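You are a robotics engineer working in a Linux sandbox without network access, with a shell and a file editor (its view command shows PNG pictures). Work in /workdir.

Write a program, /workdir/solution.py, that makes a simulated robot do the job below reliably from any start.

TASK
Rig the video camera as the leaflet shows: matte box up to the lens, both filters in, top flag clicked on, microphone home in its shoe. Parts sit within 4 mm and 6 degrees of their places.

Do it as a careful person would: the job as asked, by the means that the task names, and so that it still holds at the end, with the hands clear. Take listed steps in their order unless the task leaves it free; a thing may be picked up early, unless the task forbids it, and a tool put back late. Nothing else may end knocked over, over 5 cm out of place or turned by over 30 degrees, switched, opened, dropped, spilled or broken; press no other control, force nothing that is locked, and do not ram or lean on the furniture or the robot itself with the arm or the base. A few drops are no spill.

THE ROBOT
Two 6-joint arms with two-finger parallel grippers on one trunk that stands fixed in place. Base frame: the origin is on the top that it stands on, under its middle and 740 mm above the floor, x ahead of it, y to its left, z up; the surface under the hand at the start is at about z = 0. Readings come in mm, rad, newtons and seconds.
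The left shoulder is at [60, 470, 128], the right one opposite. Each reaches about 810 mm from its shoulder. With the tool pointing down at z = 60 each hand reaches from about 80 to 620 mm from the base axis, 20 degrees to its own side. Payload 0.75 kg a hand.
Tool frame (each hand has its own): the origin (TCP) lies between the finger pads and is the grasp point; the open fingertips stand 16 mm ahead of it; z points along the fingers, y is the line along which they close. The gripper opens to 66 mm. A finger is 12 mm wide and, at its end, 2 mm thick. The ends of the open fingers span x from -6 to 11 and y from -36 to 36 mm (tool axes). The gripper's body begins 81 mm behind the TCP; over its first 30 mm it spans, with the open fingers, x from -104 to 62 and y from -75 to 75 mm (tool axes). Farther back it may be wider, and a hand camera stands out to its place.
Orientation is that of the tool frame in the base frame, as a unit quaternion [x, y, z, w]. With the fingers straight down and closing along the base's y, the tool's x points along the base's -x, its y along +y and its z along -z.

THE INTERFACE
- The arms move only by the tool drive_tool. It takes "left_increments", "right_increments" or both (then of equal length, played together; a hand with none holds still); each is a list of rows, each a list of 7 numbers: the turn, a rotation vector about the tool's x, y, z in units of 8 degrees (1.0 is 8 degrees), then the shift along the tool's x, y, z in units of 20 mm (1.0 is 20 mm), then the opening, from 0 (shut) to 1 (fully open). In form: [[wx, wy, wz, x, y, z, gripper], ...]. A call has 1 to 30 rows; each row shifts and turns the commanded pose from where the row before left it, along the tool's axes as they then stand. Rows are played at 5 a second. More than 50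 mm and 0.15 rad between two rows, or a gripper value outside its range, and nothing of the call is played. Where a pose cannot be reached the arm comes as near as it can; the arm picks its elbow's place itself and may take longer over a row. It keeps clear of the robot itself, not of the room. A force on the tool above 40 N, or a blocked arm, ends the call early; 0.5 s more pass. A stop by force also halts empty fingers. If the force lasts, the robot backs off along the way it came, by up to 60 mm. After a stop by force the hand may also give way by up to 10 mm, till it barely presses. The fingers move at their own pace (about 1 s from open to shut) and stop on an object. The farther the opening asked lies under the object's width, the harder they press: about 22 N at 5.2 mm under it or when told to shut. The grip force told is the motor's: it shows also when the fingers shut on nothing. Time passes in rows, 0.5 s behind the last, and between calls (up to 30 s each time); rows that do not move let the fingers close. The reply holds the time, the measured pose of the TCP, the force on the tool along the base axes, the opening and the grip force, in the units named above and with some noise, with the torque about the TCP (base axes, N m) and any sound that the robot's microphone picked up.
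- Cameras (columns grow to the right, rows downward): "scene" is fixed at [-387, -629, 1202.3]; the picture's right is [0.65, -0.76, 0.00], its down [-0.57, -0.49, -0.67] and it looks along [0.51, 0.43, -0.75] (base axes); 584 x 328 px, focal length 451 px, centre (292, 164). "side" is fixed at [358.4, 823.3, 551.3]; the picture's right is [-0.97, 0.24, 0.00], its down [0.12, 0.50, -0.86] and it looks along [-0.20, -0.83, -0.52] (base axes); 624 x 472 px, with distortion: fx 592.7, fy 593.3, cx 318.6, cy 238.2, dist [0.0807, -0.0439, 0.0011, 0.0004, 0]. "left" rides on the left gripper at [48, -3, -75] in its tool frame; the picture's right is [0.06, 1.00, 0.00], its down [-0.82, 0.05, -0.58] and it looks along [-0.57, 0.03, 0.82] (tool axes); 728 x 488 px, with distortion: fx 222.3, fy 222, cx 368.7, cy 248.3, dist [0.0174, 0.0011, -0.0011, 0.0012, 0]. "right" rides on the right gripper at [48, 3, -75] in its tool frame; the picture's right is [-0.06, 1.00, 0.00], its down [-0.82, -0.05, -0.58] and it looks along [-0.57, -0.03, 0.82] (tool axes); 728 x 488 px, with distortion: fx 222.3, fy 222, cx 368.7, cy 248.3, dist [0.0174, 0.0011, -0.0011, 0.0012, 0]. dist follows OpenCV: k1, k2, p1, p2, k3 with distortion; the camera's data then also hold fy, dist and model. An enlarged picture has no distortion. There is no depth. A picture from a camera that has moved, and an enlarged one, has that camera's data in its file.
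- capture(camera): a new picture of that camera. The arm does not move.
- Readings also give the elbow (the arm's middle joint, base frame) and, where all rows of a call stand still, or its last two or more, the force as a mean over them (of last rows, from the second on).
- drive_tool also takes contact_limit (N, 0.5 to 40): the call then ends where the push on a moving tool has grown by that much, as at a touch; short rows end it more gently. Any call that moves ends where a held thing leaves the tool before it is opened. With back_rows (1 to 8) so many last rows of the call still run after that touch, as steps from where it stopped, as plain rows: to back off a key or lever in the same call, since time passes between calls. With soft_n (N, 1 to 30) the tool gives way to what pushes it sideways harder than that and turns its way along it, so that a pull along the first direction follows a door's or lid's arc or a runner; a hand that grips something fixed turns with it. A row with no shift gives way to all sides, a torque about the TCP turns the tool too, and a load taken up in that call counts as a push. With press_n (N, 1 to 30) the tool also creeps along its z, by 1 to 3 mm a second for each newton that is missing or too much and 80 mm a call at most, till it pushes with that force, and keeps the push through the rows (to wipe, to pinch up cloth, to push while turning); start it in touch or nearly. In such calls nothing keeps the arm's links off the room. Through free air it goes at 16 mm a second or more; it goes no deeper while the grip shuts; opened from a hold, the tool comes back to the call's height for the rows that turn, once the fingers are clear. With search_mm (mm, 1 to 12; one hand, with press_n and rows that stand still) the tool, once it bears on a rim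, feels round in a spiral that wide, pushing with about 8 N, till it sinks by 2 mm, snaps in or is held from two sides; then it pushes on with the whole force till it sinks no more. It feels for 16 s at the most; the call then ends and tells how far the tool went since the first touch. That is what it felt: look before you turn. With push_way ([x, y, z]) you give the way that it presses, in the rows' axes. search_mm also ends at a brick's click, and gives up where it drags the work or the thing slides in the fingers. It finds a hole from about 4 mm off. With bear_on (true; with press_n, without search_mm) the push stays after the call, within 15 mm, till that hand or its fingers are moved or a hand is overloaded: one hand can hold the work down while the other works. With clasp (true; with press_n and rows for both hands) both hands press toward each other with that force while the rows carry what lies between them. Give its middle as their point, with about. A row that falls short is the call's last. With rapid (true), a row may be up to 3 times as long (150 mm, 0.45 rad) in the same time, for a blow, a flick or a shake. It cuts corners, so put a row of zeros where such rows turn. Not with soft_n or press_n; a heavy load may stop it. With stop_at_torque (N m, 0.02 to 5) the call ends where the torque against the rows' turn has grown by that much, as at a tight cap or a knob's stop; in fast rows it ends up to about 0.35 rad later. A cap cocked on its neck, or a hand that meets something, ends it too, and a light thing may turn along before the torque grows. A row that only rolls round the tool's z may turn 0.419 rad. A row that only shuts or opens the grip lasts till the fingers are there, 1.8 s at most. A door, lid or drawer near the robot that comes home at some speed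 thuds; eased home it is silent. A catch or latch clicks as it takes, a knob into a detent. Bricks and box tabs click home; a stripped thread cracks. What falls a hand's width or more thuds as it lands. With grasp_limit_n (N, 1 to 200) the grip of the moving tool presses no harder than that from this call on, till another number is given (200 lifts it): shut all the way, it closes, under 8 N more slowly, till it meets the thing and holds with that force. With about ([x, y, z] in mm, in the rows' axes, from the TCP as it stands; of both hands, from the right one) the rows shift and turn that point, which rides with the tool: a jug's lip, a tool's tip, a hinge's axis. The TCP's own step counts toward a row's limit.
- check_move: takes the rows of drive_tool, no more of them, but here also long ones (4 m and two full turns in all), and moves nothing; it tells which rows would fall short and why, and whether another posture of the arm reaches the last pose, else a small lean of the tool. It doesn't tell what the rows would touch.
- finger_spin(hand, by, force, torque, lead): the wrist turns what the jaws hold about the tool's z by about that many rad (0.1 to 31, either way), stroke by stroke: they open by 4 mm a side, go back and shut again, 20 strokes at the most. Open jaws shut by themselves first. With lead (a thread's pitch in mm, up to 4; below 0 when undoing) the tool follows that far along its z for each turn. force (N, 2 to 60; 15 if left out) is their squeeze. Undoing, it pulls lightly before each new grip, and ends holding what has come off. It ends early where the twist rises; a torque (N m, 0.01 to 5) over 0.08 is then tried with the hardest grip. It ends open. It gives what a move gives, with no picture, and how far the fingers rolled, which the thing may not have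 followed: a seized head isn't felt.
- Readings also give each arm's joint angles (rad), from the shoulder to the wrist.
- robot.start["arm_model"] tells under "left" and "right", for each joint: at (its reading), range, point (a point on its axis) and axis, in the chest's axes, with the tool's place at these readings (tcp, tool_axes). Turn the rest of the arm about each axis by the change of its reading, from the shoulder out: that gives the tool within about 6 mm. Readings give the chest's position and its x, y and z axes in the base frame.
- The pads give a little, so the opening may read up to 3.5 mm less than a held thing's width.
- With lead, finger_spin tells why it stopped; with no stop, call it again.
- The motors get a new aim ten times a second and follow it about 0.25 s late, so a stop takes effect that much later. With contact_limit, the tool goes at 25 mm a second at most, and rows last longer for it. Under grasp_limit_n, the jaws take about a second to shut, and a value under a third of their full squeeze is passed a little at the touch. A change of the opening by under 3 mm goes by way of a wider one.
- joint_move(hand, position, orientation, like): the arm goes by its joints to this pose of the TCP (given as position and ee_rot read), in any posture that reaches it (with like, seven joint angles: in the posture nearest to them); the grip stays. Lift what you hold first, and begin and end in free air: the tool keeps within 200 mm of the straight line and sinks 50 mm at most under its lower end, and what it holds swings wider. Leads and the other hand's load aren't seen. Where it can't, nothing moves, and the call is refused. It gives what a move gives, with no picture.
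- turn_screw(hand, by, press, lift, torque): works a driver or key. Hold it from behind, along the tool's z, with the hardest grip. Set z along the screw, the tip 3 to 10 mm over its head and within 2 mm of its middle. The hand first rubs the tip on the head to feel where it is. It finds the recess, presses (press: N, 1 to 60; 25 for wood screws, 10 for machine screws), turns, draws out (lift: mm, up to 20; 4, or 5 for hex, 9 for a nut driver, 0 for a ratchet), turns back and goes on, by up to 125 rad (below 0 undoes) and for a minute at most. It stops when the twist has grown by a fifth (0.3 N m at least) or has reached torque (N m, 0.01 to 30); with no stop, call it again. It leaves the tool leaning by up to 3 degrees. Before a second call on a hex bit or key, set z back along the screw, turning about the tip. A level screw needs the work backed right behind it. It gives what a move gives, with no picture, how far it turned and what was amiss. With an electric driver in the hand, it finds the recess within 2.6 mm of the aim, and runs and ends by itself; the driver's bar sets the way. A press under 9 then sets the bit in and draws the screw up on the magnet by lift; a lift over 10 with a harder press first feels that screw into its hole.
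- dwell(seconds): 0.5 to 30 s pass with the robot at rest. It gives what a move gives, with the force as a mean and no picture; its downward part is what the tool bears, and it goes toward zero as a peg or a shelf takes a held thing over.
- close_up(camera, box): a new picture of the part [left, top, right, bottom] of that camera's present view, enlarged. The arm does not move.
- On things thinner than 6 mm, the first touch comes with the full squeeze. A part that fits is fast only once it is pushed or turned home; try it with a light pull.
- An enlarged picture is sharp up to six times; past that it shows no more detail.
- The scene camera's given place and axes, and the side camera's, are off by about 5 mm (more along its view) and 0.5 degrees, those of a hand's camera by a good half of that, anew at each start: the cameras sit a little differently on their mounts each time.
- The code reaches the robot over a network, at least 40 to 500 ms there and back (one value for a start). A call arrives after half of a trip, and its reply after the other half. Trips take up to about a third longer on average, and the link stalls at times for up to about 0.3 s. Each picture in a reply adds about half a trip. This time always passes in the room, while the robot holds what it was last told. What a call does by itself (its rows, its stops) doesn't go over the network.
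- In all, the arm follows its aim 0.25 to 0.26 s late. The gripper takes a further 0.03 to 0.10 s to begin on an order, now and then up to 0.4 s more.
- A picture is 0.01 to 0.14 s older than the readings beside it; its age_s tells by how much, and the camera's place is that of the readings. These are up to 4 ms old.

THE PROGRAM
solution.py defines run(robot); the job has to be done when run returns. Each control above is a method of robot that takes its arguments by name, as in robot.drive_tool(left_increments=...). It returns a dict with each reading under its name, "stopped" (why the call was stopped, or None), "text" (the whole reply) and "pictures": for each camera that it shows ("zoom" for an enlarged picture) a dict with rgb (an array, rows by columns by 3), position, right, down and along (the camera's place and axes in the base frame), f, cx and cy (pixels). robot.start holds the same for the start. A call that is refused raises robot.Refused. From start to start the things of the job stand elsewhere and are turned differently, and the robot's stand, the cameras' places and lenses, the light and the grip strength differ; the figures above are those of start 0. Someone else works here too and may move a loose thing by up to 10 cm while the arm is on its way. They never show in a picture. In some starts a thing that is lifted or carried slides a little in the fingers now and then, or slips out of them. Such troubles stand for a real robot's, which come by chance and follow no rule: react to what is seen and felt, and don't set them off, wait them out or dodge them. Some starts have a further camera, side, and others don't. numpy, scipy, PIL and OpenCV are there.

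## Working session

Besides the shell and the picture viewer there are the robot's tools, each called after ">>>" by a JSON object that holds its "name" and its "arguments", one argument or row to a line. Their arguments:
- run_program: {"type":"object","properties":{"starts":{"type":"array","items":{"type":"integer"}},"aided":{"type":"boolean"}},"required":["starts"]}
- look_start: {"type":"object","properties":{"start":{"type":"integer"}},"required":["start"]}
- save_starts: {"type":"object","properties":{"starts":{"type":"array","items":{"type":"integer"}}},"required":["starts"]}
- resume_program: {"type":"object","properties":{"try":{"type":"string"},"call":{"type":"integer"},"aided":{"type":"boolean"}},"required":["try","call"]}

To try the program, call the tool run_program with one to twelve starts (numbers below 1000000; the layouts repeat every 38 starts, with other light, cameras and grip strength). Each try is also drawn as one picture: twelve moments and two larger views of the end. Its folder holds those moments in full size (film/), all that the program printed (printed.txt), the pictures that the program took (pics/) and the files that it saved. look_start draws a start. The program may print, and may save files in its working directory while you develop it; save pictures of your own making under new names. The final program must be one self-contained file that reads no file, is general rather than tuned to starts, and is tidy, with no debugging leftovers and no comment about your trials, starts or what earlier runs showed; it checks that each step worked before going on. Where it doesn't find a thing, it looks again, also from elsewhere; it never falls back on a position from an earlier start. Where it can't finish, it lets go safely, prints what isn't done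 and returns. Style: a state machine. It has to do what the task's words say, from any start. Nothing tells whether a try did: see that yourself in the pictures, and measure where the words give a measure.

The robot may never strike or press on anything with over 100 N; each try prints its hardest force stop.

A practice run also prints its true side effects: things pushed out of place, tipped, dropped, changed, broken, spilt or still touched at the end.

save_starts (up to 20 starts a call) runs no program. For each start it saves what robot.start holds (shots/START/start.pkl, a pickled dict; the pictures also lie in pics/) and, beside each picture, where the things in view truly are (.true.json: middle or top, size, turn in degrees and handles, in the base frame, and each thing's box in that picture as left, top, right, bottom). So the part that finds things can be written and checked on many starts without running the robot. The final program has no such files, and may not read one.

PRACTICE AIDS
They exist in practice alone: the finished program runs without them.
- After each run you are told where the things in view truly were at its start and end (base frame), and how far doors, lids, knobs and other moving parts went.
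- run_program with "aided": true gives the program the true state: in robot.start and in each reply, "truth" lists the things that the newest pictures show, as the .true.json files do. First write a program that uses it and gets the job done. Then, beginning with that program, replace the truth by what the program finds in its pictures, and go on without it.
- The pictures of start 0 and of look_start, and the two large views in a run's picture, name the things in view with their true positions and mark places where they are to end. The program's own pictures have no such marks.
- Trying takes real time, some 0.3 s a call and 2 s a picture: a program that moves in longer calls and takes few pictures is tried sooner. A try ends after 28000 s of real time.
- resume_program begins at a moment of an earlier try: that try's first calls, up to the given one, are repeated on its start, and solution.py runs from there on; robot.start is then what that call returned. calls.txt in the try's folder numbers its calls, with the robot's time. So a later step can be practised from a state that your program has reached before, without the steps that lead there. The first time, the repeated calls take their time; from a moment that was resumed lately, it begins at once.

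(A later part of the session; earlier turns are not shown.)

```bash
cd /workdir; cat src/a_geom.py src/b_shape.py src/c_models.py
```

```text
import collections
import functools
import itertools

import cv2
import numpy as np
from scipy.sparse.csgraph import dijkstra
from scipy.spatial import ConvexHull
from scipy.spatial.distance import cdist
from scipy.spatial.transform import Rotation

# ---------------------------------------------------------------- geometry

X, Y, Z = np.eye(3)
DEG = np.pi / 180


def rot(v):
    return cv2.Rodrigues(np.asarray(v, float))[0]


def rotvec(R):
    return Rotation.from_matrix(R[:3, :3]).as_rotvec()


def pose(R=None, p=(0, 0, 0)):
    T = np.eye(4)
    if R is not None:
        T[:3, :3] = R
    T[:3, 3] = p
    return T


def shift(x=0.0, y=0.0, z=0.0):
    return pose(None, (x, y, z))


def turn(v):
    return pose(rot(v))


def inv(T):
    return pose(T[:3, :3].T, -T[:3, :3].T @ T[:3, 3])


def apply(T, P):
    return np.asarray(P, float) @ T[:3, :3].T + T[:3, 3]


def norm(v):
    return np.linalg.norm(v, axis=-1)


def unit(v):
    v = np.asarray(v, float)
    return v / np.maximum(norm(v), 1e-12)[..., None]


def nudge(d):
    """The pose of a shift and a rotation vector, given as six numbers."""
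    return pose(rot(d[3:]), d[:3])


def offset(T):
    return np.r_[T[:3, 3], rotvec(T)]


def adjoint(T):
    """Carries a small motion from the axes of T to those that T is given in."""
    R = T[:3, :3]
    A = np.zeros((6, 6))
    A[:3, :3] = A[3:, 3:] = R
    A[:3, 3:] = np.cross(T[:3, 3], R.T).T
    return A


def upright(up):
    """The shortest turn that brings a direction to the vertical."""
    axis = np.cross(up, Z)
    return turn(np.arccos(np.clip(up[2], -1, 1)) * (unit(axis) if axis.any() else Y))


def directions(n):
    """So many directions, spread evenly."""
    z, a = 1 - (2 * np.arange(n) + 1) / n, 2.39996 * np.arange(n)
    return np.c_[np.sqrt(1 - z * z) * np.cos(a), np.sqrt(1 - z * z) * np.sin(a), z]


def corners(*spans):
    return np.array(list(itertools.product(*spans)), float)


def spread6(mm, degrees):
    """Six standard deviations: three of place and three of turn."""
    return np.r_[np.broadcast_to(mm, 3), np.broadcast_to(degrees, 3) * DEG]


# ------------------------------------------------------------------ shapes

class Shape:
    """A rigid thing: convex solids that hide what lies behind them, and points along its edges."""

    STEP = 1.43

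    def __init__(self):
        self.planes, self.hulls, self.paints, self.rows = [], [], [], []

    def solid(self, normals, points, paint):
        normals, points = np.array(normals, float), np.array(points, float)
        self.planes.append(np.c_[normals, (points @ normals.T).max(0)])
        self.hulls.append(points)
        self.paints.append(paint)

    def hull(self, points, paint='black'):
        self.solid(np.unique(ConvexHull(points).equations[:, :3].round(3), axis=0), points, paint)

    def mark(self, at, along, out, spread, radius, weight, owner):
        """Edge points: the surface curves round `at` with `radius`, its normals within acos(spread) of `out`."""
        rows = np.empty((len(at), 14))
        rows[:, 0:3], rows[:, 3:6], rows[:, 6:9] = at, along, out
        rows[:, 9:] = spread, radius, weight, owner, len(self.rows)
        self.rows.append(rows)

    def line(self, a, b, out, spread=2.0, radius=0.0, weight=1.0, owner=-1):
        a, b = np.array(a, float), np.array(b, float)
        n = max(1, int((norm(b - a) - 1.1) / self.STEP))
        s = (np.arange(n)[:, None] + 1.0) / (n + 1)
        self.mark(a + s * (b - a), unit(b - a), out, spread, radius, weight, owner)

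    def outline(self, points, out, weight=1.0):
        for a, b in zip(points, np.roll(points, -1, 0)):
            self.line(a, b, out, weight=weight)

    def ring(self, centre, axis, radius, lean=0.0, spread=2.0, weight=1.0, owner=-1):
        """A circle; the surface's normal there leans outward from the axis by `lean`."""
        e = spokes(axis, max(10, int(2 * np.pi * radius / self.STEP)))
        out = np.cos(lean) * axis + np.sin(lean) * e
        self.mark(np.array(centre) + radius * e, np.cross(axis, e), out, spread, 0.0, weight, owner)

    def block(self, xs, ys, zs, paint, bevel=0.0, weight=1.0):
        spans = np.sort([xs, ys, zs], 1).astype(float)
        self.solid([X, -X, Y, -Y, Z, -Z], corners(*spans), paint)
        core = spans + [bevel, -bevel]
        for k, i, j in itertools.product(range(3), (0, 1), (0, 1)):
            u, v = (k + 1) % 3, (k + 2) % 3
            ends, out = np.empty((2, 3)), np.zeros(3)
            ends[:, k], ends[:, u], ends[:, v] = core[k], core[u, i], core[v, j]
            out[u], out[v] = 2 * i - 1, 2 * j - 1
            self.line(*ends, unit(out), 0.707, bevel, weight, len(self.planes) - 1)

    def turned(self, origin, axis, profile, paint, weight=1.0):
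        """A convex turned part; the profile lists (place along the axis, radius)."""
        origin, e = np.array(origin, float), spokes(axis, 12)
        self.solid([*e, axis, -axis], np.vstack([origin + s * axis + r * e for s, r in profile]), paint)
        owner, leans = len(self.planes) - 1, [np.pi]
        for (s0, r0), (s1, r1) in zip(profile, profile[1:]):
            leans.append(np.arctan2(s1 - s0, r0 - r1))
            for side in (1, -1) if r0 == r1 else ():
                self.line(origin + s0 * axis, origin + s1 * axis, side * e[0], -1.0, r0, weight, owner)
        for (s, r), a, b in zip(profile, leans, leans[1:] + [0.0]):
            self.ring(origin + s * axis, axis, r, (a + b) / 2, np.cos((a - b) / 2), weight, owner)

    def plate(self, polygon, zs, paint):
        """A convex polygon, counter-clockwise, drawn out along z."""
        a = np.c_[polygon, np.zeros(len(polygon))]
        b = np.roll(a, -1, 0)
        outs = unit(np.cross(b - a, Z))
        self.solid([*outs, Z, -Z], [*(a + zs[0] * Z), *(a + zs[1] * Z)], paint)
        for p, q, out in zip(a, b, outs):
            for z, side in zip(zs, (-Z, Z)):
                self.line(p + z * Z, q + z * Z, unit(out + side), 0.707, 0.0, 1.0, len(self.planes) - 1)

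    def done(self):
        """Stacks the solids; where two meet, their edge is dropped if they are flush, and else faces the nook."""
        self.first = np.cumsum([0] + [len(p) for p in self.planes[:-1]])
        self.planes = np.vstack(self.planes)
        self.points = np.vstack(self.hulls)
        self.low, self.high = self.points.min(0), self.points.max(0)
        self.middle = (self.low + self.high) / 2
        self.reach = norm(self.points - self.middle).max()
        rows = np.vstack(self.rows) if self.rows else np.zeros((0, 14))
        out, side = rows[:, 6:9], np.cross(rows[:, 3:6], rows[:, 6:9])
        apex = rows[:, :3] + 1.414 * rows[:, 10:11] * out
        around = np.array([out, side, -side])
        empty = np.array([self.depth(apex + 0.4 * d) <= 0 for d in around])
        square = abs(rows[:, 9] - 0.707) < 0.01
        nook = square & (empty.sum(0) == 1)
        rows[nook, :3], rows[nook, 6:9], rows[nook, 9:11] = apex[nook], (around * empty[..., None]).sum(0)[nook], (2, 0)
        rows[nook, 12] = -1
        self.rows = rows[(~square | empty.all(0) | nook) & (rows[:, 11] > 0)]
        return self

    def skin(self):
        """Points spread over the solids, for judging clearance."""
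        share = np.linspace(0, 1, 9)[:, None, None, None]
        P = np.vstack([(share * h[:, None] + (1 - share) * h).reshape(-1, 3) for h in self.hulls])
        P = P[np.argsort(-norm(P - self.middle))]
        return P[np.unique(np.floor(P / (6 + 0.13 * self.reach)), axis=0, return_index=True)[1]]

    def flesh(self):
        """For each kind of paint, points spread inside the solids that bear it."""
        random, found = np.random.default_rng(0), {}
        for hull, paint in zip(self.hulls, self.paints):
            count = int(np.prod(np.sort(np.ptp(hull, axis=0))[1:]) / 10)
            inside = random.dirichlet(np.full(len(hull), 2.5 / len(hull)), count) @ hull
            found.setdefault('plain' if paint in ('black', 'grey', 'steel') else paint, []).extend(inside)
        return {paint: random.permutation(P)[:32] for paint, P in found.items() if paint not in ('glass', 'wood')}

    def depth(self, P):
        """About how deep the points lie inside (negative outside)."""
        d = self.planes[:, 3] - P @ self.planes[:, :3].T
        return np.minimum.reduceat(d, self.first, 1).max(1)

    def entry(self, eye, P, grow):
        """For each point and solid, where on the way from the eye to the point the solid begins (inf: missed)."""
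        den = (P - eye) @ self.planes[:, :3].T
        den[abs(den) < 1e-9] = 1e-9
        t = (self.planes[:, 3] + grow - self.planes[:, :3] @ eye) / den
        enter = np.maximum.reduceat(np.where(den < 0, t, -np.inf), self.first, 1)
        leave = np.minimum.reduceat(np.where(den > 0, t, np.inf), self.first, 1)
        return np.where((enter < leave) & (enter > 0), enter, np.inf)

    def hit(self, eye, P, grow):
        """Where on the way from the eye to each point, 0 to 1, the shape begins (over 1: it is not in the way)."""
        ray, found = P - eye, np.full(len(P), np.inf)
        nearest = np.clip(ray @ (self.middle - eye) / (ray * ray).sum(1), 0, 1)
        close = norm(eye + nearest[:, None] * ray - self.middle) < self.reach + 2 * grow
        if close.any():
            found[close] = self.entry(eye, P[close], grow).min(1)
        return found

    def resting(self, up):
        """The pose in which the shape lies on the table with this direction of it upward."""
        T = upright(up)
        return shift(z=-apply(T, self.points)[:, 2].min()) @ T

    def contour(self, eye):
        """Where each edge point appears from the eye, whether it is on a silhouette, and whether it faces the eye."""
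        at, along, out = self.rows[:, :3], self.rows[:, 3:6], self.rows[:, 6:9]
        spread, radius = self.rows[:, 9], self.rows[:, 10]
        back = eye - at
        back -= along * (back * along).sum(1)[:, None]
        lean = np.minimum(radius / np.maximum(norm(back), 1e-6), 0.9)[:, None]
        back = unit(back)
        n = np.cross(along, back)
        n *= np.where((n * out).sum(1) < 0, -1, 1)[:, None]
        n = n * np.sqrt(1 - lean ** 2) + back * lean
        rim = (n * out).sum(1) >= spread
        front = (unit(eye - at) * out).sum(1) > 0.15 * (spread > 1)
        return at + radius[:, None] * np.where(rim[:, None], n, out), rim, rim | (front & (radius < 2) & (abs(spread - 0.97) > 0.035))

    def unhidden(self, eye, k, P):
        """Which of the edge points k, lying at P, no other solid of the shape hides."""
        hit = self.entry(eye, P, -0.12) < 1
        owner = self.rows[k, 12].astype(int)
        hit[np.flatnonzero(owner >= 0), owner[owner >= 0]] = False
        return ~hit.any(1)


def spokes(axis, n):
    u = unit(np.cross(axis, Y if abs(axis[1]) < 0.9 else X))
    a = 2 * np.pi * np.arange(n)[:, None] / n
    return np.cos(a) * u + np.sin(a) * np.cross(axis, u)


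# ------------------------------------------------------------------ models
# Each thing's x points the way the lens does, and its origin lies under its middle.

def rig_shape():
    s = Shape()
    s.block((-125.1, 79.7), (-55, 55), (2, 13), 'steel', 1.4, 0.6)
    s.block((-100, -20.3), (-44.7, 44.7), (13, 55.3), 'black', 1.5)
    s.block((-85, -36), (-28, 28), (55.3, 79.5), 'steel', 1.2, 0.3)
    s.block((-110.35, -10.35), (-40, 40), (79.5, 167.9), 'grey', 4.9)
    s.turned((0, 0, 122.55), X, [(-10.35, 29.4), (57.8, 29.4), (59.05, 27.85)], 'black')
    for x in (21.5, 24.3):
        s.ring((x, 0, 122.55), X, 29.4, np.pi / 2, weight=2, owner=len(s.planes) - 1)
    s.ring((59.05, 0, 122.55), X, 23.05)
    s.ring((-25.1, -40, 146.7), -Y, 7.2)
    s.outline([(-102.5, -40, 113), (-42.3, -40, 113), (-42.3, -40, 155.6), (-102.5, -40, 155.6)], -Y)
    for side in (-1, 1):
        s.turned((0, 30.1 * side, 37.2), X, [(-20.3, 7.5), (122.85, 7.5), (125, 6)], 'steel')
        s.block((-77.4, -47.4), (10.6 * side, 13.45 * side), (167.9, 171.9), 'steel', 0.4)
        s.block((-75.4, -47.4), (7 * side, 13.45 * side), (171.9, 175), 'steel', 0.4)
    s.block((-47.4, -43.4), (-13.45, 13.45), (167.9, 175), 'steel', 0.4)
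    return s.done()


def box_shape():
    s = Shape()
    wide, slot, floor, top = 46, 37.9, 59.85, 141.85
    s.block((-27.95, 11.9), (-wide, wide), (0, 31.85), 'black')
    s.block((-25.9, -0.15), (-15.8, 15.8), (31.85, 54.9), 'black', 1.3)
    for side in (-1, 1):
        s.ring((-27.95, 30.1 * side, 15.85), -X, 7.9, weight=2)
        s.ring((11.9, 30.1 * side, 15.85), X, 7.9, weight=2)
        s.block((-28, 1.6), (slot * side, wide * side), (floor, top), 'black', 0.65)
        s.block((1.6, 28), (43.05 * side, wide * side), (57.9, 137), 'black', 0.65)
        s.block((-15.3, -11.1), (30.2 * side, slot * side), (floor, top), 'black', 0.65, 0.5)
        s.turned((17, 12 * side, 0), Z, [(top, 2.95), (148.85, 2.95), (150, 1.8)], 'steel')
        s.line((1.6, wide * side, floor), (1.6, wide * side, top), side * Y)
        s.line((-28, slot * side, floor), (-28, slot * side, top), -X)
    s.line((1.6, -wide, top), (1.6, wide, top), Z, weight=2)
    for xs in ((-28, -24.1), (-2.45, 1.6)):
        s.block(xs, (-slot, slot), (125.85, top), 'black', 0.65)
        s.block(xs, (-slot, slot), (floor, 75.9), 'black', 0.65)
        for side in (-1, 1):
            s.block(xs, (25 * side, slot * side), (75.9, 125.85), 'black', 0.65)
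    s.block((-28, 1.6), (-wide, wide), (54.9, floor), 'black', 0.65)
    s.block((1.6, 28), (-wide, wide), (54.9, 57.9), 'black', 0.65)
    s.block((1.6, 28), (-wide, wide), (137, top), 'black', 0.65)
    return s.done()


def filter_shape(colour, side):
    s = Shape()
    s.block((-4, 4), (-37, 37), (0, 12), colour, 1.15)
    s.block((-4, 4), (-37, 37), (67.9, 81.9), colour, 1.15)
    s.block((-4, 4), (-37, -28), (12, 67.9), colour, 1.15)
    s.block((-4, 4), (28, 37), (12, 67.9), colour, 1.15)
    s.block((-1, 1), (-28, 28), (12, 67.9), 'glass')
    s.block((-4, 4), (8 * side, 34.05 * side), (81.9, 106), colour, 2.1)
    return s.done()


def stand_shape():
    s = Shape()
    s.block((-55, 55), (-52, 52), (0, 29.9), 'wood')
    for x in (-24, 24):
        s.outline([(x - 5, -38.1, 29.9), (x + 5, -38.1, 29.9), (x + 5, 38.1, 29.9), (x - 5, 38.1, 29.9)], Z)
    return s.done()


def flag_shape():
    s = Shape()
    s.block((-35.5, -17.5), (-21, 21), (0, 15.9), 'grey')
    half = [(-17.5, 46.05), (28.7, 55.05), (32.3, 54.45), (34.9, 52.15), (35.8, 49.05)]
    s.plate([(x, -y) for x, y in half] + half[::-1], (0, 1.8), 'black')
    for y, (z, out) in itertools.product((-12.1, 12.1), ((0, -Z), (15.9, Z))):
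        s.outline([(-30, y - 3.47, z), (-23, y - 3.47, z), (-23, y + 3.47, z), (-30, y + 3.47, z)], out, 2)
    return s.done()


def mic_shape():
    s = Shape()
    s.block((-6.1, 17.9), (-10, 10), (0, 3.4), 'black', 0.4)
    s.block((-2.1, 13.85), (-5.95, 5.95), (3.4, 22), 'black', 0.6)
    s.turned((0, 0, 30), X, [(-39.35, 10.25), (-38.25, 11.5), (0.85, 11.5)], 'black')
    s.turned((0, 0, 30), X, [(0.85, 11.9), (3.9, 14), (34.85, 14), (41, 11)], 'orange')
    return s.done()


def leaflet_shape():
    s = Shape()
    face = np.array([(-210, -96, 1), (210, -96, 1), (210, 53, 265), (-210, 53, 265)])
    out = unit(np.cross(face[1] - face[0], face[2] - face[1]))
    s.hull([*face, *(face - 3 * out)], 'paper')
    s.hull([(x, y, z) for x in (-200, 200) for y, z in ((-90, 0), (96, 0), (20, 195))], 'paper')
    s.outline(face, out, 2)
    return s.done()


@functools.lru_cache(None)
def hand_shape(gap, padding=0):
    """The gripper in its tool frame, with its body padded; its edges are those that its own camera sees."""
    s = Shape()
    tip = [(-1.35, 0, 15), (8.25, 0, 15), (-1.35, 2.5, 15), (8.25, 2.5, 15)]
    knuckle = [(-22.7, 5.8, -45), (20.7, 5.8, -45), (-22.7, 27.5, -45), (20.7, 27.5, -45)]
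    for side in (-1, 1):
        def placed(points):
            return (np.array(points) + [0, gap / 2, 0]) * [1, side, 1]
        s.hull(placed(tip + knuckle))
        s.hull(placed([*knuckle, *corners((-26, 26), (6, 40), (-42, -84))]))
        for a, b in (((-1.35, 0, 15), (-22.7, 5.8, -45)), ((8.25, 0, 14.9), (-1.35, 0, 15)),
                     ((8.25, 2.55, 14.9), (15.5, 17.1, -20)), ((4.1, 2.6, -12), (7.85, 4.35, -30))):
            s.line(*placed([a, b]), unit([1, -0.5 * side, -1]), weight=2)
    for spans in (((-30, 25), (-75, 75), (-118, -84)), ((-38, 30), (-38, 38), (-225, -118)),
                  ((-114, -38), (-26, 26), (-165, -98)), ((25, 66), (-16, 16), (-105, -86))):
        s.hull(corners(*np.add(spans, (-padding, padding))))
    return s.done()


def post_shape(*lengths):
    """Round bars, each given by its ends and its radius."""
    s = Shape()
    for a, b, radius in lengths:
        along = np.subtract(b, a)
        s.turned(a, unit(along), [(0, radius), (norm(along), radius)], 'black', 0)
    return s.done()


SHAPES = {'rig': rig_shape(), 'box': box_shape(), 'stand': stand_shape(), 'flag': flag_shape(), 'mic': mic_shape(),
          'red': filter_shape('red', -1), 'blue': filter_shape('blue', 1), 'leaflet': leaflet_shape()}
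LIMB = post_shape((-35 * Z, 335 * Z, 48))
PEDESTAL = post_shape((-128 * Z, -115 * Z, 110), (-115 * Z, -45 * Z, 70), (-45 * Z, 20 * Z, 50))
TRUNK = post_shape((0 * Z, 60 * Z, 48), (60 * Z, 105 * Z, 38), ((-14, 0, 100), (-168, 0, 564), 22),
                   ((-168, 0, 564), (-168, 0, 720), 22), ((-130, -50, 665), (-130, 50, 665), 35))

# Where each part belongs: on what, and where in the frame of that.
PLACES = {'box': ('rig', shift(87.05, 0, 21.35)),
          'red': ('box', shift(-19.65, 0, 60.85)),
          'blue': ('box', shift(-6.8, 0, 60.85)),
          'flag': ('box', shift(43.5, 0, 141.85)),
          'mic': ('rig', shift(-65.3, 0, 168.1))}
# The table's near right and far left corners, from the rig in its middle; walls meet at the far one.
BENCH = np.array([(-370, -590), (390, 590)])
LENS_FRONT = (59.05, 0, 135)
IN_STAND = {'red': shift(24, 0, 8), 'blue': shift(-24, 0, 8)}
TITLES = {'rig': 'video camera', 'box': 'matte box', 'red': 'red filter', 'blue': 'blue filter', 'flag': 'top flag',
          'mic': 'microphone', 'stand': 'filter stand', 'leaflet': 'leaflet'}
```

```bash
cd /workdir; cat src/d_image.py src/e_arm.py src/h_plan.py
```

```text
# ---------------------------------------------------------------- pictures

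class Lens:
    """How a camera maps points to pixels."""

    def __init__(self, f, size=(600, 600), centre=(300, 300), dist=np.zeros(5)):
        self.width, self.height = size
        self.f, self.centre, self.dist = f * np.ones(2), np.array(centre, float), np.array(dist, float)

    def bend(self, xy):
        k1, k2, p1, p2, k3 = self.dist
        x, y = xy[..., 0], xy[..., 1]
        r2 = np.minimum(x * x + y * y, 4.5)
        radial = 1 + r2 * (k1 + r2 * (k2 + r2 * k3))
        return np.stack([x * radial + 2 * p1 * x * y + p2 * (r2 + 2 * x * x),
                         y * radial + 2 * p2 * x * y + p1 * (r2 + 2 * y * y)], -1)

    def project(self, P):
        xy = np.clip(P[..., :2] / np.maximum(P[..., 2:], 1e-3), -50, 50)
        return (self.bend(xy) if self.dist.any() else xy) * self.f + self.centre

    def rays(self, uv):
        seen = (np.asarray(uv, float) - self.centre) / self.f
        xy = seen.copy()
        for _ in range(6):
            xy += seen - self.bend(xy)
        return np.concatenate([xy, np.ones_like(xy[..., :1])], -1)

    def inside(self, uv, margin=3):
        return ((uv >= margin) & (uv <= [self.width - 1 - margin, self.height - 1 - margin])).all(-1)


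def tone(rgb):
    """Brightness on a scale that brings out edges in the dark."""
    return 60 * np.log(rgb + 40)


class Picture(Lens):
    """A picture with its edge finding."""

    BINS = 12

    def __init__(self, data):
        self.rgb = np.asarray(data['rgb'], np.float32)
        super().__init__([data['f'], data.get('fy', data['f'])], self.rgb.shape[1::-1],
                         (data['cx'] - 0.5, data['cy'] - 0.5), data.get('dist', np.zeros(5)))
        self.cache = {}

    def edge_maps(self, slack):
        """For each direction, how near (on the scale of slack pixels) each place is to an edge that runs that way."""
        cell = 1 if slack < 3 else 2
        if ('ridges', cell) not in self.cache:
            self.cache['ridges', cell] = self.ridges(cell)
        if slack not in self.cache:
            strength, angle = self.cache['ridges', cell]
            maps = np.zeros((self.BINS,) + strength.shape, np.float32)
            for k in range(self.BINS):
                runs = abs((angle - np.pi * k / self.BINS + np.pi / 2) % np.pi - np.pi / 2) < 0.3
                for level in (1.0, 2.5):
                    far = cv2.distanceTransform(np.uint8(~(runs & (strength > level))), cv2.DIST_L2, 3)
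                    maps[k] += 0.5 * np.exp(-0.5 * np.minimum(far * (cell / slack), 9) ** 2)
                maps[k] -= 0.7 * cv2.blur(maps[k], (int(12 * slack / cell) | 1,) * 2)
            maps[:, [0, -1]] = maps[:, :, [0, -1]] = 0.1
            self.cache[slack] = maps
        return self.cache[slack], cell

    def ridges(self, cell):
        smooth = cv2.GaussianBlur(tone(self.rgb), (0, 0), 0.5 + 0.5 * cell)[::cell, ::cell]
        gx, gy = (cv2.Scharr(smooth, cv2.CV_32F, *d) / 32 for d in ((1, 0), (0, 1)))
        xx, yy, xy = (gx * gx).sum(2), (gy * gy).sum(2), (gx * gy).sum(2)
        size, angle = np.sqrt(xx + yy), 0.5 * np.arctan2(2 * xy, xx - yy)
        v, u = np.indices(size.shape, np.float32)
        crest = np.ones(size.shape, bool)
        for side in (1, -1):
            crest &= size >= cv2.remap(size, u + side * np.cos(angle), v + side * np.sin(angle), cv2.INTER_LINEAR)
        floor = cv2.medianBlur(np.uint8(np.minimum(size * 40, 255)), 21) / np.float32(40)
        return crest * size / (0.7 + 2.2 * np.minimum(floor, 1.5)), angle

    def closeness(self, uv, normal, slack):
        """Edge support for points uv (..., n, 2) whose edges have the given normals."""
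        maps, cell = self.edge_maps(slack)
        k = np.rint(np.arctan2(normal[..., 1], normal[..., 0]) * self.BINS / np.pi).astype(int) % self.BINS
        u = np.clip(uv[..., 0] / cell + 0.5, 0, maps.shape[2] - 1).astype(int)
        v = np.clip(uv[..., 1] / cell + 0.5, 0, maps.shape[1] - 1).astype(int)
        return maps[k, v, u]

    def crossings(self, uv, normal, reach):
        """The three clearest edges across each point's normal: their distances in pixels and their clearness, 0 to 1."""
        steps = np.arange(-reach - 4, reach + 5)
        tangent = normal[:, ::-1] * [1, -1]
        profile = 0
        for aside in (-2.4, -1.2, 0, 1.2, 2.4):
            at = np.float32((uv + aside * tangent)[:, None] + steps[:, None] * normal[:, None])
            profile = profile + cv2.remap(self.rgb, at, None, cv2.INTER_LINEAR, borderMode=cv2.BORDER_REPLICATE) / 5
        slope, contrast = (norm(2 * (p[:, 3:-1] - p[:, 1:-3]) + p[:, 4:] - p[:, :-4]) / 8 for p in (profile, tone(profile)))
        left, mid, right = slope[:, :-2], slope[:, 1:-1], slope[:, 2:]
        noise = 0.45 + 1.8 * np.minimum(np.percentile(contrast, 30, axis=1, keepdims=True), 0.8)
        size = np.where((mid >= left) & (mid > right) & (contrast[:, 1:-1] > noise), contrast[:, 1:-1], 0)
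        where = steps[3:-3] + 0.5 * (right - left) / np.maximum(2 * mid - left - right, 1e-6)
        best = np.argsort(-size, 1)[:, :3]
        size, where = np.take_along_axis(size, best, 1), np.take_along_axis(where, best, 1)
        clear = np.clip((size / noise - 1) / 1.5, 0, 1) * np.sqrt(size / np.maximum(size[:, :1], 1e-6))
        return np.where(size > 0, where, 0), clear


class Sight:
    """The edge points of a shape as one picture should show them, with how they move as the shape does."""

    def __init__(self, picture, shape, T, blockers=(), most=600, spacing=3.5):
        eye = inv(T)[:3, 3]
        P, rim, facing = shape.contour(eye)
        k, P, rim = np.flatnonzero(facing), P[facing], rim[facing]
        C = apply(T, P)
        uv = picture.project(C)
        run = picture.project(C + 0.1 * shape.rows[k, 3:6] @ T[:3, :3].T) - uv
        lot = (k * 0.618034) % 1 / np.clip(norm(run) * 10 * shape.STEP / spacing, 1e-6, 1.0)
        in_frame = picture.inside(uv) & (C[:, 2] > 20)
        keep = in_frame & (lot < 1)
        keep &= lot < 2.5 * most / max(keep.sum(), 1)
        keep[keep] = shape.unhidden(eye, k[keep], P[keep])
        open_to_view = keep.sum()
        for other, B, grow in blockers:
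            keep[keep] = other.hit(inv(B)[:3, 3], apply(inv(B), C[keep] - (0.5 + grow) * unit(C[keep])), grow) > 1
        self.share = keep.sum() / max(open_to_view, 1) * in_frame.sum() / max(len(k), 1)
        if keep.sum() > most:
            keep &= lot < np.sort(lot[keep])[most]
        self.index, self.points, self.rim, self.uv = k[keep], P[keep], rim[keep], uv[keep]
        self.normal = unit(run[keep])[:, ::-1] * [1, -1]
        self.scale = picture.f[0] / C[keep, 2]
        self.weight = shape.rows[self.index, 11] * np.where(self.rim, 1.0, 0.5)
        self.blur = np.where(self.rim, 0.08, 0.1 + 0.5 * shape.rows[self.index, 10]) * self.scale
        edge = shape.rows[self.index, 13].astype(int)
        self.precision = self.weight / (0.3 + 0.5 * np.bincount(edge)[edge] * (0.04 + self.blur ** 2))
        slide = np.stack([picture.project(C[keep] + 0.01 * T[:3, i]) - self.uv for i in range(3)], -1) * 100
        self.flow = np.concatenate([slide, np.cross(self.points[:, None], slide)], -1)
        self.across = np.einsum('ni,nij->nj', self.normal, self.flow)

    def __len__(self):
        return len(self.uv)


# -------------------------------------------------------------------- arms

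OTHER = {'left': 'right', 'right': 'left'}
NO_PUSH = np.zeros((2, 3))


class Setback(Exception):
    """A step did not work."""


class Arm:
    """Kinematics and joint-space motion of one arm; both arms count their angles the same way round."""

    GIVE = np.array([6.0, 3.4, 3.2, 15.0, 5.0, 20.0]) * 1e-3        # rad per N m
    FRICTION = np.array([4.2, 2.0, 6.5, 2.0, 2.5, 3.5]) * 1e-3      # rad
    LEVER = np.array([450, 500, 350, 200, 200, 50])
    FULL_GAP = 66.0

    def __init__(self, robot, name):
        self.robot, self.name = robot, name
        model, used = robot.start['arm_model'][name], [0, 1, 3, 4, 5, 6]
        shoulder, elbow, wrist = np.array(model['point'])[[1, 3, 5]]
        self.shoulder = shoulder + np.round(robot.start['chest position'])
        self.upper, self.fore, self.tool = norm(elbow - shoulder), norm(wrist - elbow), norm(model['tcp'] - wrist)
        self.crook = model['at'][3] - np.arccos(unit(elbow - shoulder) @ unit(wrist - elbow))
        self.low, self.high = np.array(model['range'])[used].T + [[0.1], [-0.1]]
        self.low[2], self.low[4] = self.crook + 0.3, 0.2
        self.clicked, self.verdicts = False, {}
        self.take(robot.start)
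        self.aim, self.opening, self.aim_known = self.reading, self.gap, False
        self.learnt = np.zeros((6, 2))
        self.learnt_doubt = np.tile(np.diag([2e-3, 1.2e-3]) ** 2, (6, 1, 1))

    def frames(self, q):
        """The tool's pose, and each joint's axis with a point on it."""
        waist = rot(q[0] * Z)
        elbow = self.shoulder + self.upper * waist @ rot((q[1] + self.crook) * Y) @ Z
        fore = waist @ rot((q[1] + q[2]) * Y) @ rot(q[3] * Z)
        wrist = elbow + self.fore * fore[:, 2]
        R = fore @ rot(q[4] * Y) @ rot(q[5] * Z)
        axes = np.array([Z, waist[:, 1], waist[:, 1], fore[:, 2], fore[:, 1], R[:, 2]])
        points = np.array([self.shoulder, self.shoulder, elbow, wrist, wrist, wrist])
        return pose(R, wrist + self.tool * R[:, 2]), axes, points

    def forward(self, q):
        return self.frames(q)[0]

    def inverse(self, T):
        w = T[:3, 3] - self.tool * T[:3, 2] - self.shoulder
        bend = np.arccos(np.clip((w @ w - self.upper ** 2 - self.fore ** 2) / (2 * self.upper * self.fore), -1, 1))
        lean = np.arctan2(np.hypot(w[0], w[1]), w[2])
        lean -= np.arctan2(self.fore * np.sin(bend), self.upper + self.fore * np.cos(bend))
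        waist = np.arctan2(w[1], w[0])
        R = (rot(waist * Z) @ rot((lean + bend) * Y)).T @ T[:3, :3]
        return np.array([waist, lean - self.crook, bend + self.crook, np.arctan2(R[1, 2], R[0, 2]),
                         np.arccos(np.clip(R[2, 2], -1, 1)), np.arctan2(R[2, 1], -R[2, 0])])

    def leeway(self, q):
        """How far the joints stay from the ends of their useful range."""
        return min((q - self.low).min(), (self.high - q).min())

    def take(self, reply):
        self.note(pose(Rotation.from_quat(reply[self.name + '_ee_rot']).as_matrix(), reply[self.name + '_position']))
        self.gap = reply[self.name + '_finger_gap']
        self.clicked |= any(sound in reply['text'].lower() for sound in ('click', 'snap'))

    def note(self, reading):
        self.reading, self.q = reading, self.inverse(reading)

    def row(self, A, B):
        """The row that takes the tool from one pose to another."""
        step = offset(inv(A) @ B)
        return np.r_[step[3:] / (8 * DEG), step[:3] / 20, np.clip(self.opening / self.FULL_GAP, 0, 1)].tolist()

    def allows(self, q, opening):
        """Whether the robot lets the arm take this posture with the fingers so far open, its own body being near."""
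        key = *q.round(3), opening
        if key not in self.verdicts:
            if abs(self.gap - opening) > 2:
                self.grip(opening)
            poses = [self.aim] + [self.forward(step) for step in np.linspace(self.q, self.aim_for(q), 12)]
            rows = [self.row(A, B) for A, B in zip(poses, poses[1:])]
            reply = self.robot.check_move(**{self.name + '_increments': rows})
            self.verdicts[key] = f' {len(rows)} (' not in reply['text']
        return self.verdicts[key]

    def play(self, aims):
        """Sends a row for each set of joint angles; tells why the robot stopped early, if it did."""
        rows = []
        for q in aims:
            T = self.forward(q)
            step, self.aim = offset(inv(self.aim) @ T), T
            n = int(max(norm(step[:3]) / 48, norm(step[3:]) / 0.145)) + 1
            rows += [self.row(nudge(step * k / n), nudge(step * (k + 1) / n)) for k in range(n)]
        known, self.aim_known = self.aim_known, False
        for first in range(0, len(rows), 30):
            reply = self.robot.drive_tool(**{self.name + '_increments': rows[first:first + 30]})
            self.take(reply)
            if reply['stopped'] or 'as far as the arm can' in reply['text']:
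                self.aim = self.forward(self.aim_for(self.q))
                return reply['stopped'] or 'out of reach'
        self.aim_known = known
        return None

    def anchor(self):
        """Rows count from the commanded pose, which only a move to a given pose makes known. Needs free air."""
        T = self.forward(self.aim_for(self.q))
        try:
            self.take(self.robot.joint_move(hand=self.name, position=T[:3, 3].tolist(),
                                            orientation=Rotation.from_matrix(T[:3, :3]).as_quat().tolist()))
        except self.robot.Refused:
            return
        self.aim, self.aim_known = T, True

    def aim_for(self, q, way=0.0, push=NO_PUSH):
        """The command that brings the joints to q against weight and friction, and pushes: a force, a tool point."""
        T, axes, points = self.frames(q)
        torque = np.cross(axes, apply(T, push[1]) - points) @ push[0] / 1000
        for last, at, weight in ((2, points[1:3].mean(0), 7.8), (3, points[2:4].mean(0), 7.4), (6, apply(T, (-15, 0, -120)), 6.9)):
            torque[:last] += np.cross(axes, at - points)[:last, 2] * weight / 1000
        friction = self.FRICTION + self.learnt[:, 1]
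        friction[1] += 1.3e-3 * abs(torque[1])
        return q + self.GIVE * torque + self.learnt[:, 0] + way * friction

    def grip(self, opening):
        self.opening = opening
        self.play([self.aim_for(self.q)] * 5)

    def between(self, a, b, mm, angle):
        """Joint angles from a to b, in steps of the tool no longer than given."""
        poses = [self.forward(a + s * (b - a)) for s in np.linspace(0, 1, 7)]
        steps = np.array([offset(inv(A) @ B) for A, B in zip(poses, poses[1:])])
        n = int(np.ceil(6 * max(norm(steps[:, :3]).max() / mm, norm(steps[:, 3:]).max() / angle) + 1e-9))
        return [a + (b - a) * k / n for k in range(1, n + 1)]

    def travel(self, stations, pace=30.0):
        """Goes through the stations, starting and stopping gently."""
        if not self.aim_known:
            self.anchor()
        aims, a = [], self.q
        for b in stations:
            n = len(self.between(a, b, pace, pace * 0.0045)) + 2
            speed = np.minimum(np.minimum(np.arange(1, n + 1), np.arange(n, 0, -1)), 3)
            aims += [self.aim_for(a + s * (b - a)) for s in np.cumsum(speed) / speed.sum()]
            a = b
        stopped = self.play(aims + aims[-1:])
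        if stopped:
            raise Setback(f'the {self.name} arm was stopped on its way ({stopped})')

    def creep(self, stations, pace=3.0, free=True, push=NO_PUSH):
        """Moves finely: each joint is aimed ahead by what its friction takes, and relaxed at the end.

        In free air the result also refines what is known of each joint's sag and friction.
        """
        aims, a, way = [], self.q, np.zeros(6)
        for b in stations:
            turned = np.where(abs(b - a) * self.LEVER > 0.05, np.sign(b - a), way)
            steps = ([a] if (turned != way)[:3].any() else []) + self.between(a, b, pace, pace * 0.008)
            aims += [self.aim_for(q, turned, push) for q in steps]
            a, way = b, turned
        stopped = self.play(aims + aims[-1:] * 2 + [self.aim_for(a, 0.0, push)])
        for j in np.flatnonzero(way) if free and not stopped else ():
            row, doubt = np.array([1, way[j]]), self.learnt_doubt[j]
            doubt += np.diag([5e-4, 2.5e-4]) ** 2
            gain = doubt @ row / (row @ doubt @ row + 2e-3 ** 2)
            doubt -= np.outer(gain, row @ doubt)
            learnt = self.learnt[j] + gain * np.clip(a[j] - self.q[j], -8e-3, 8e-3)
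            self.learnt[j] = np.clip(learnt, (-8e-3, -1.5e-3), (8e-3, 4e-3))
        return stopped


# ---------------------------------------------------------------- planning

def separation(a, A, b, B, enough):
    """About how far apart two placed shapes are, if it is less than `enough`."""
    T = inv(B) @ A
    if -b.depth(apply(T, [a.middle]))[0] - a.reach > enough or -a.depth(apply(inv(T), [b.middle]))[0] - b.reach > enough:
        return enough
    return min(enough, -b.depth(apply(T, a.skin)).max(), -a.depth(apply(inv(T), b.skin)).max())


class Room:
    """The space that one arm can move in: with what it carries, or empty and opened to a given gap."""

    AMPLE = 28.0

    def __init__(self, world, hand, gap=None, padding=0, alone=False, reserved=()):
        self.world, self.hand, self.arm = world, hand, world.arms[hand]
        self.carried = [(hand_shape(round(gap or self.arm.gap), padding), np.eye(4))] + ([] if gap else self.load(hand))
        self.fixed = [(TRUNK, np.eye(4), 12.0)]
        self.fixed += [(SHAPES[name], world.where(name), 8.0 if name == 'leaflet' else 0.0) for name in world.things()
                       if world.root(name) not in world.arms]
        other = OTHER[hand]
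        for q in [] if alone else [world.arms[other].q, *reserved]:
            T = world.hand_frames(other, q)[0]
            self.fixed += [(shape, B, 15.0) for shape, B in world.limbs(other, q) + [(world.shape(other), T)]]
            self.fixed += [(shape, T @ B, 0.0) for shape, B in self.load(other)]

    def load(self, hand):
        return [(SHAPES[name], self.world.where(name, hand)) for name in SHAPES if self.world.root(name) == hand]

    def clearance(self, q):
        T = self.world.hand_frames(self.hand, q)[0]
        pedestal, upper, fore = self.world.limbs(self.hand, q)
        carried = [(shape, T @ B) for shape, B in self.carried]
        least = self.AMPLE
        for shape, A in carried:
            P = apply(A, shape.points)
            least = min(least, P[:, 2].min(), (self.world.bench[1] - P[:, :2]).min())
            for own in (pedestal, upper):
                least = separation(shape, A, *own, least + 6) - 6
        for shape, A in carried + [upper, fore]:
            for other, B, margin in self.fixed:
                least = separation(shape, A, other, B, least + margin) - margin
        return least

    def raised(self, q, up, back):
        """The posture with the wrist higher and drawn in, and the tool as it was if the wrist allows."""
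        T, _, points = self.arm.frames(q)
        wrist = points[3] - self.arm.shoulder
        out = norm(wrist[:2])
        moved = np.r_[wrist[:2] * max(out - back, min(out, 230)) / out, min(wrist[2] + up, 470)]
        moved[:2] *= min(1, np.sqrt(580 ** 2 - moved[2] ** 2) / norm(moved[:2]))
        return np.clip(self.arm.inverse(shift(*(moved - wrist)) @ T), self.arm.low, self.arm.high)

    def route(self, goal, thorough=True):
        """Stations of a free way from where the arm is to the goal, or None."""
        a = self.arm.q
        nodes = np.array([a, goal] + [self.raised(a + s * (goal - a), up, back)
                                      for s in (0, 0.5, 1) for up in (40, 110, 220) for back in (0, 110, 300)])
        stations = self.link(nodes, self.AMPLE - 3)
        if stations is None and thorough:
            more = np.repeat(nodes[:2], 20, 0) + np.random.default_rng(0).normal(0, 0.25, (40, 6))
            more = [q for q in np.clip(more, self.arm.low, self.arm.high) if self.clearance(q) > 14]
            stations = self.link(np.array([*nodes, *more]), 12)
        return stations

    def link(self, nodes, berth):
        """The shortest way from the first node to the second, by any of the others, that keeps that berth."""
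        ends = np.array([self.clearance(q) for q in nodes[:2]])

        def free(i, j):
            for q in self.arm.between(nodes[i], nodes[j], 22, 0.15):
                needed = (ends - 3 + 0.1 * norm((q - nodes[:2]) * Arm.LEVER)).min()
                if self.clearance(q) < min(needed, berth):
                    return False
            return True

        cost, checked = cdist(nodes * Arm.LEVER, nodes * Arm.LEVER) + 60, set()
        for _ in range(4 * len(nodes)):
            before = dijkstra(cost, indices=1, return_predecessors=True)[1]
            path = [0]
            while before[path[-1]] >= 0:
                path.append(before[path[-1]])
            if len(path) == 1:
                break
            for leg in zip(path, path[1:]):
                if leg not in checked and not free(*leg):
                    cost[leg] = cost[leg[::-1]] = 0
                    break
                checked.add(leg)
            else:
                return nodes[path[1:]]
        return None

    def viewpoints(self, spot, distances):
        """Postures in which the hand's camera has the spot in its free view, each with the camera's pose."""
        mount = self.world.where(eye_of(self.hand), self.hand)
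        for distance, height, bearing, dip in itertools.product(distances, (15, 30, 50, 75), range(0, 360, 15), (3, 20, 52)):
            R = rot(bearing * DEG * Z) @ rot((90 + height + dip) * DEG * Y)
            ray = rot(bearing * DEG * Z) @ rot(height * DEG * Y) @ X
            T = pose(R, spot - distance * ray - R @ mount[:3, 3])
            q = self.world.joints_for(self.hand, T)
            if self.arm.leeway(q) > 0.03 and abs(q[3]) < 2:
                yield q, T @ mount
```

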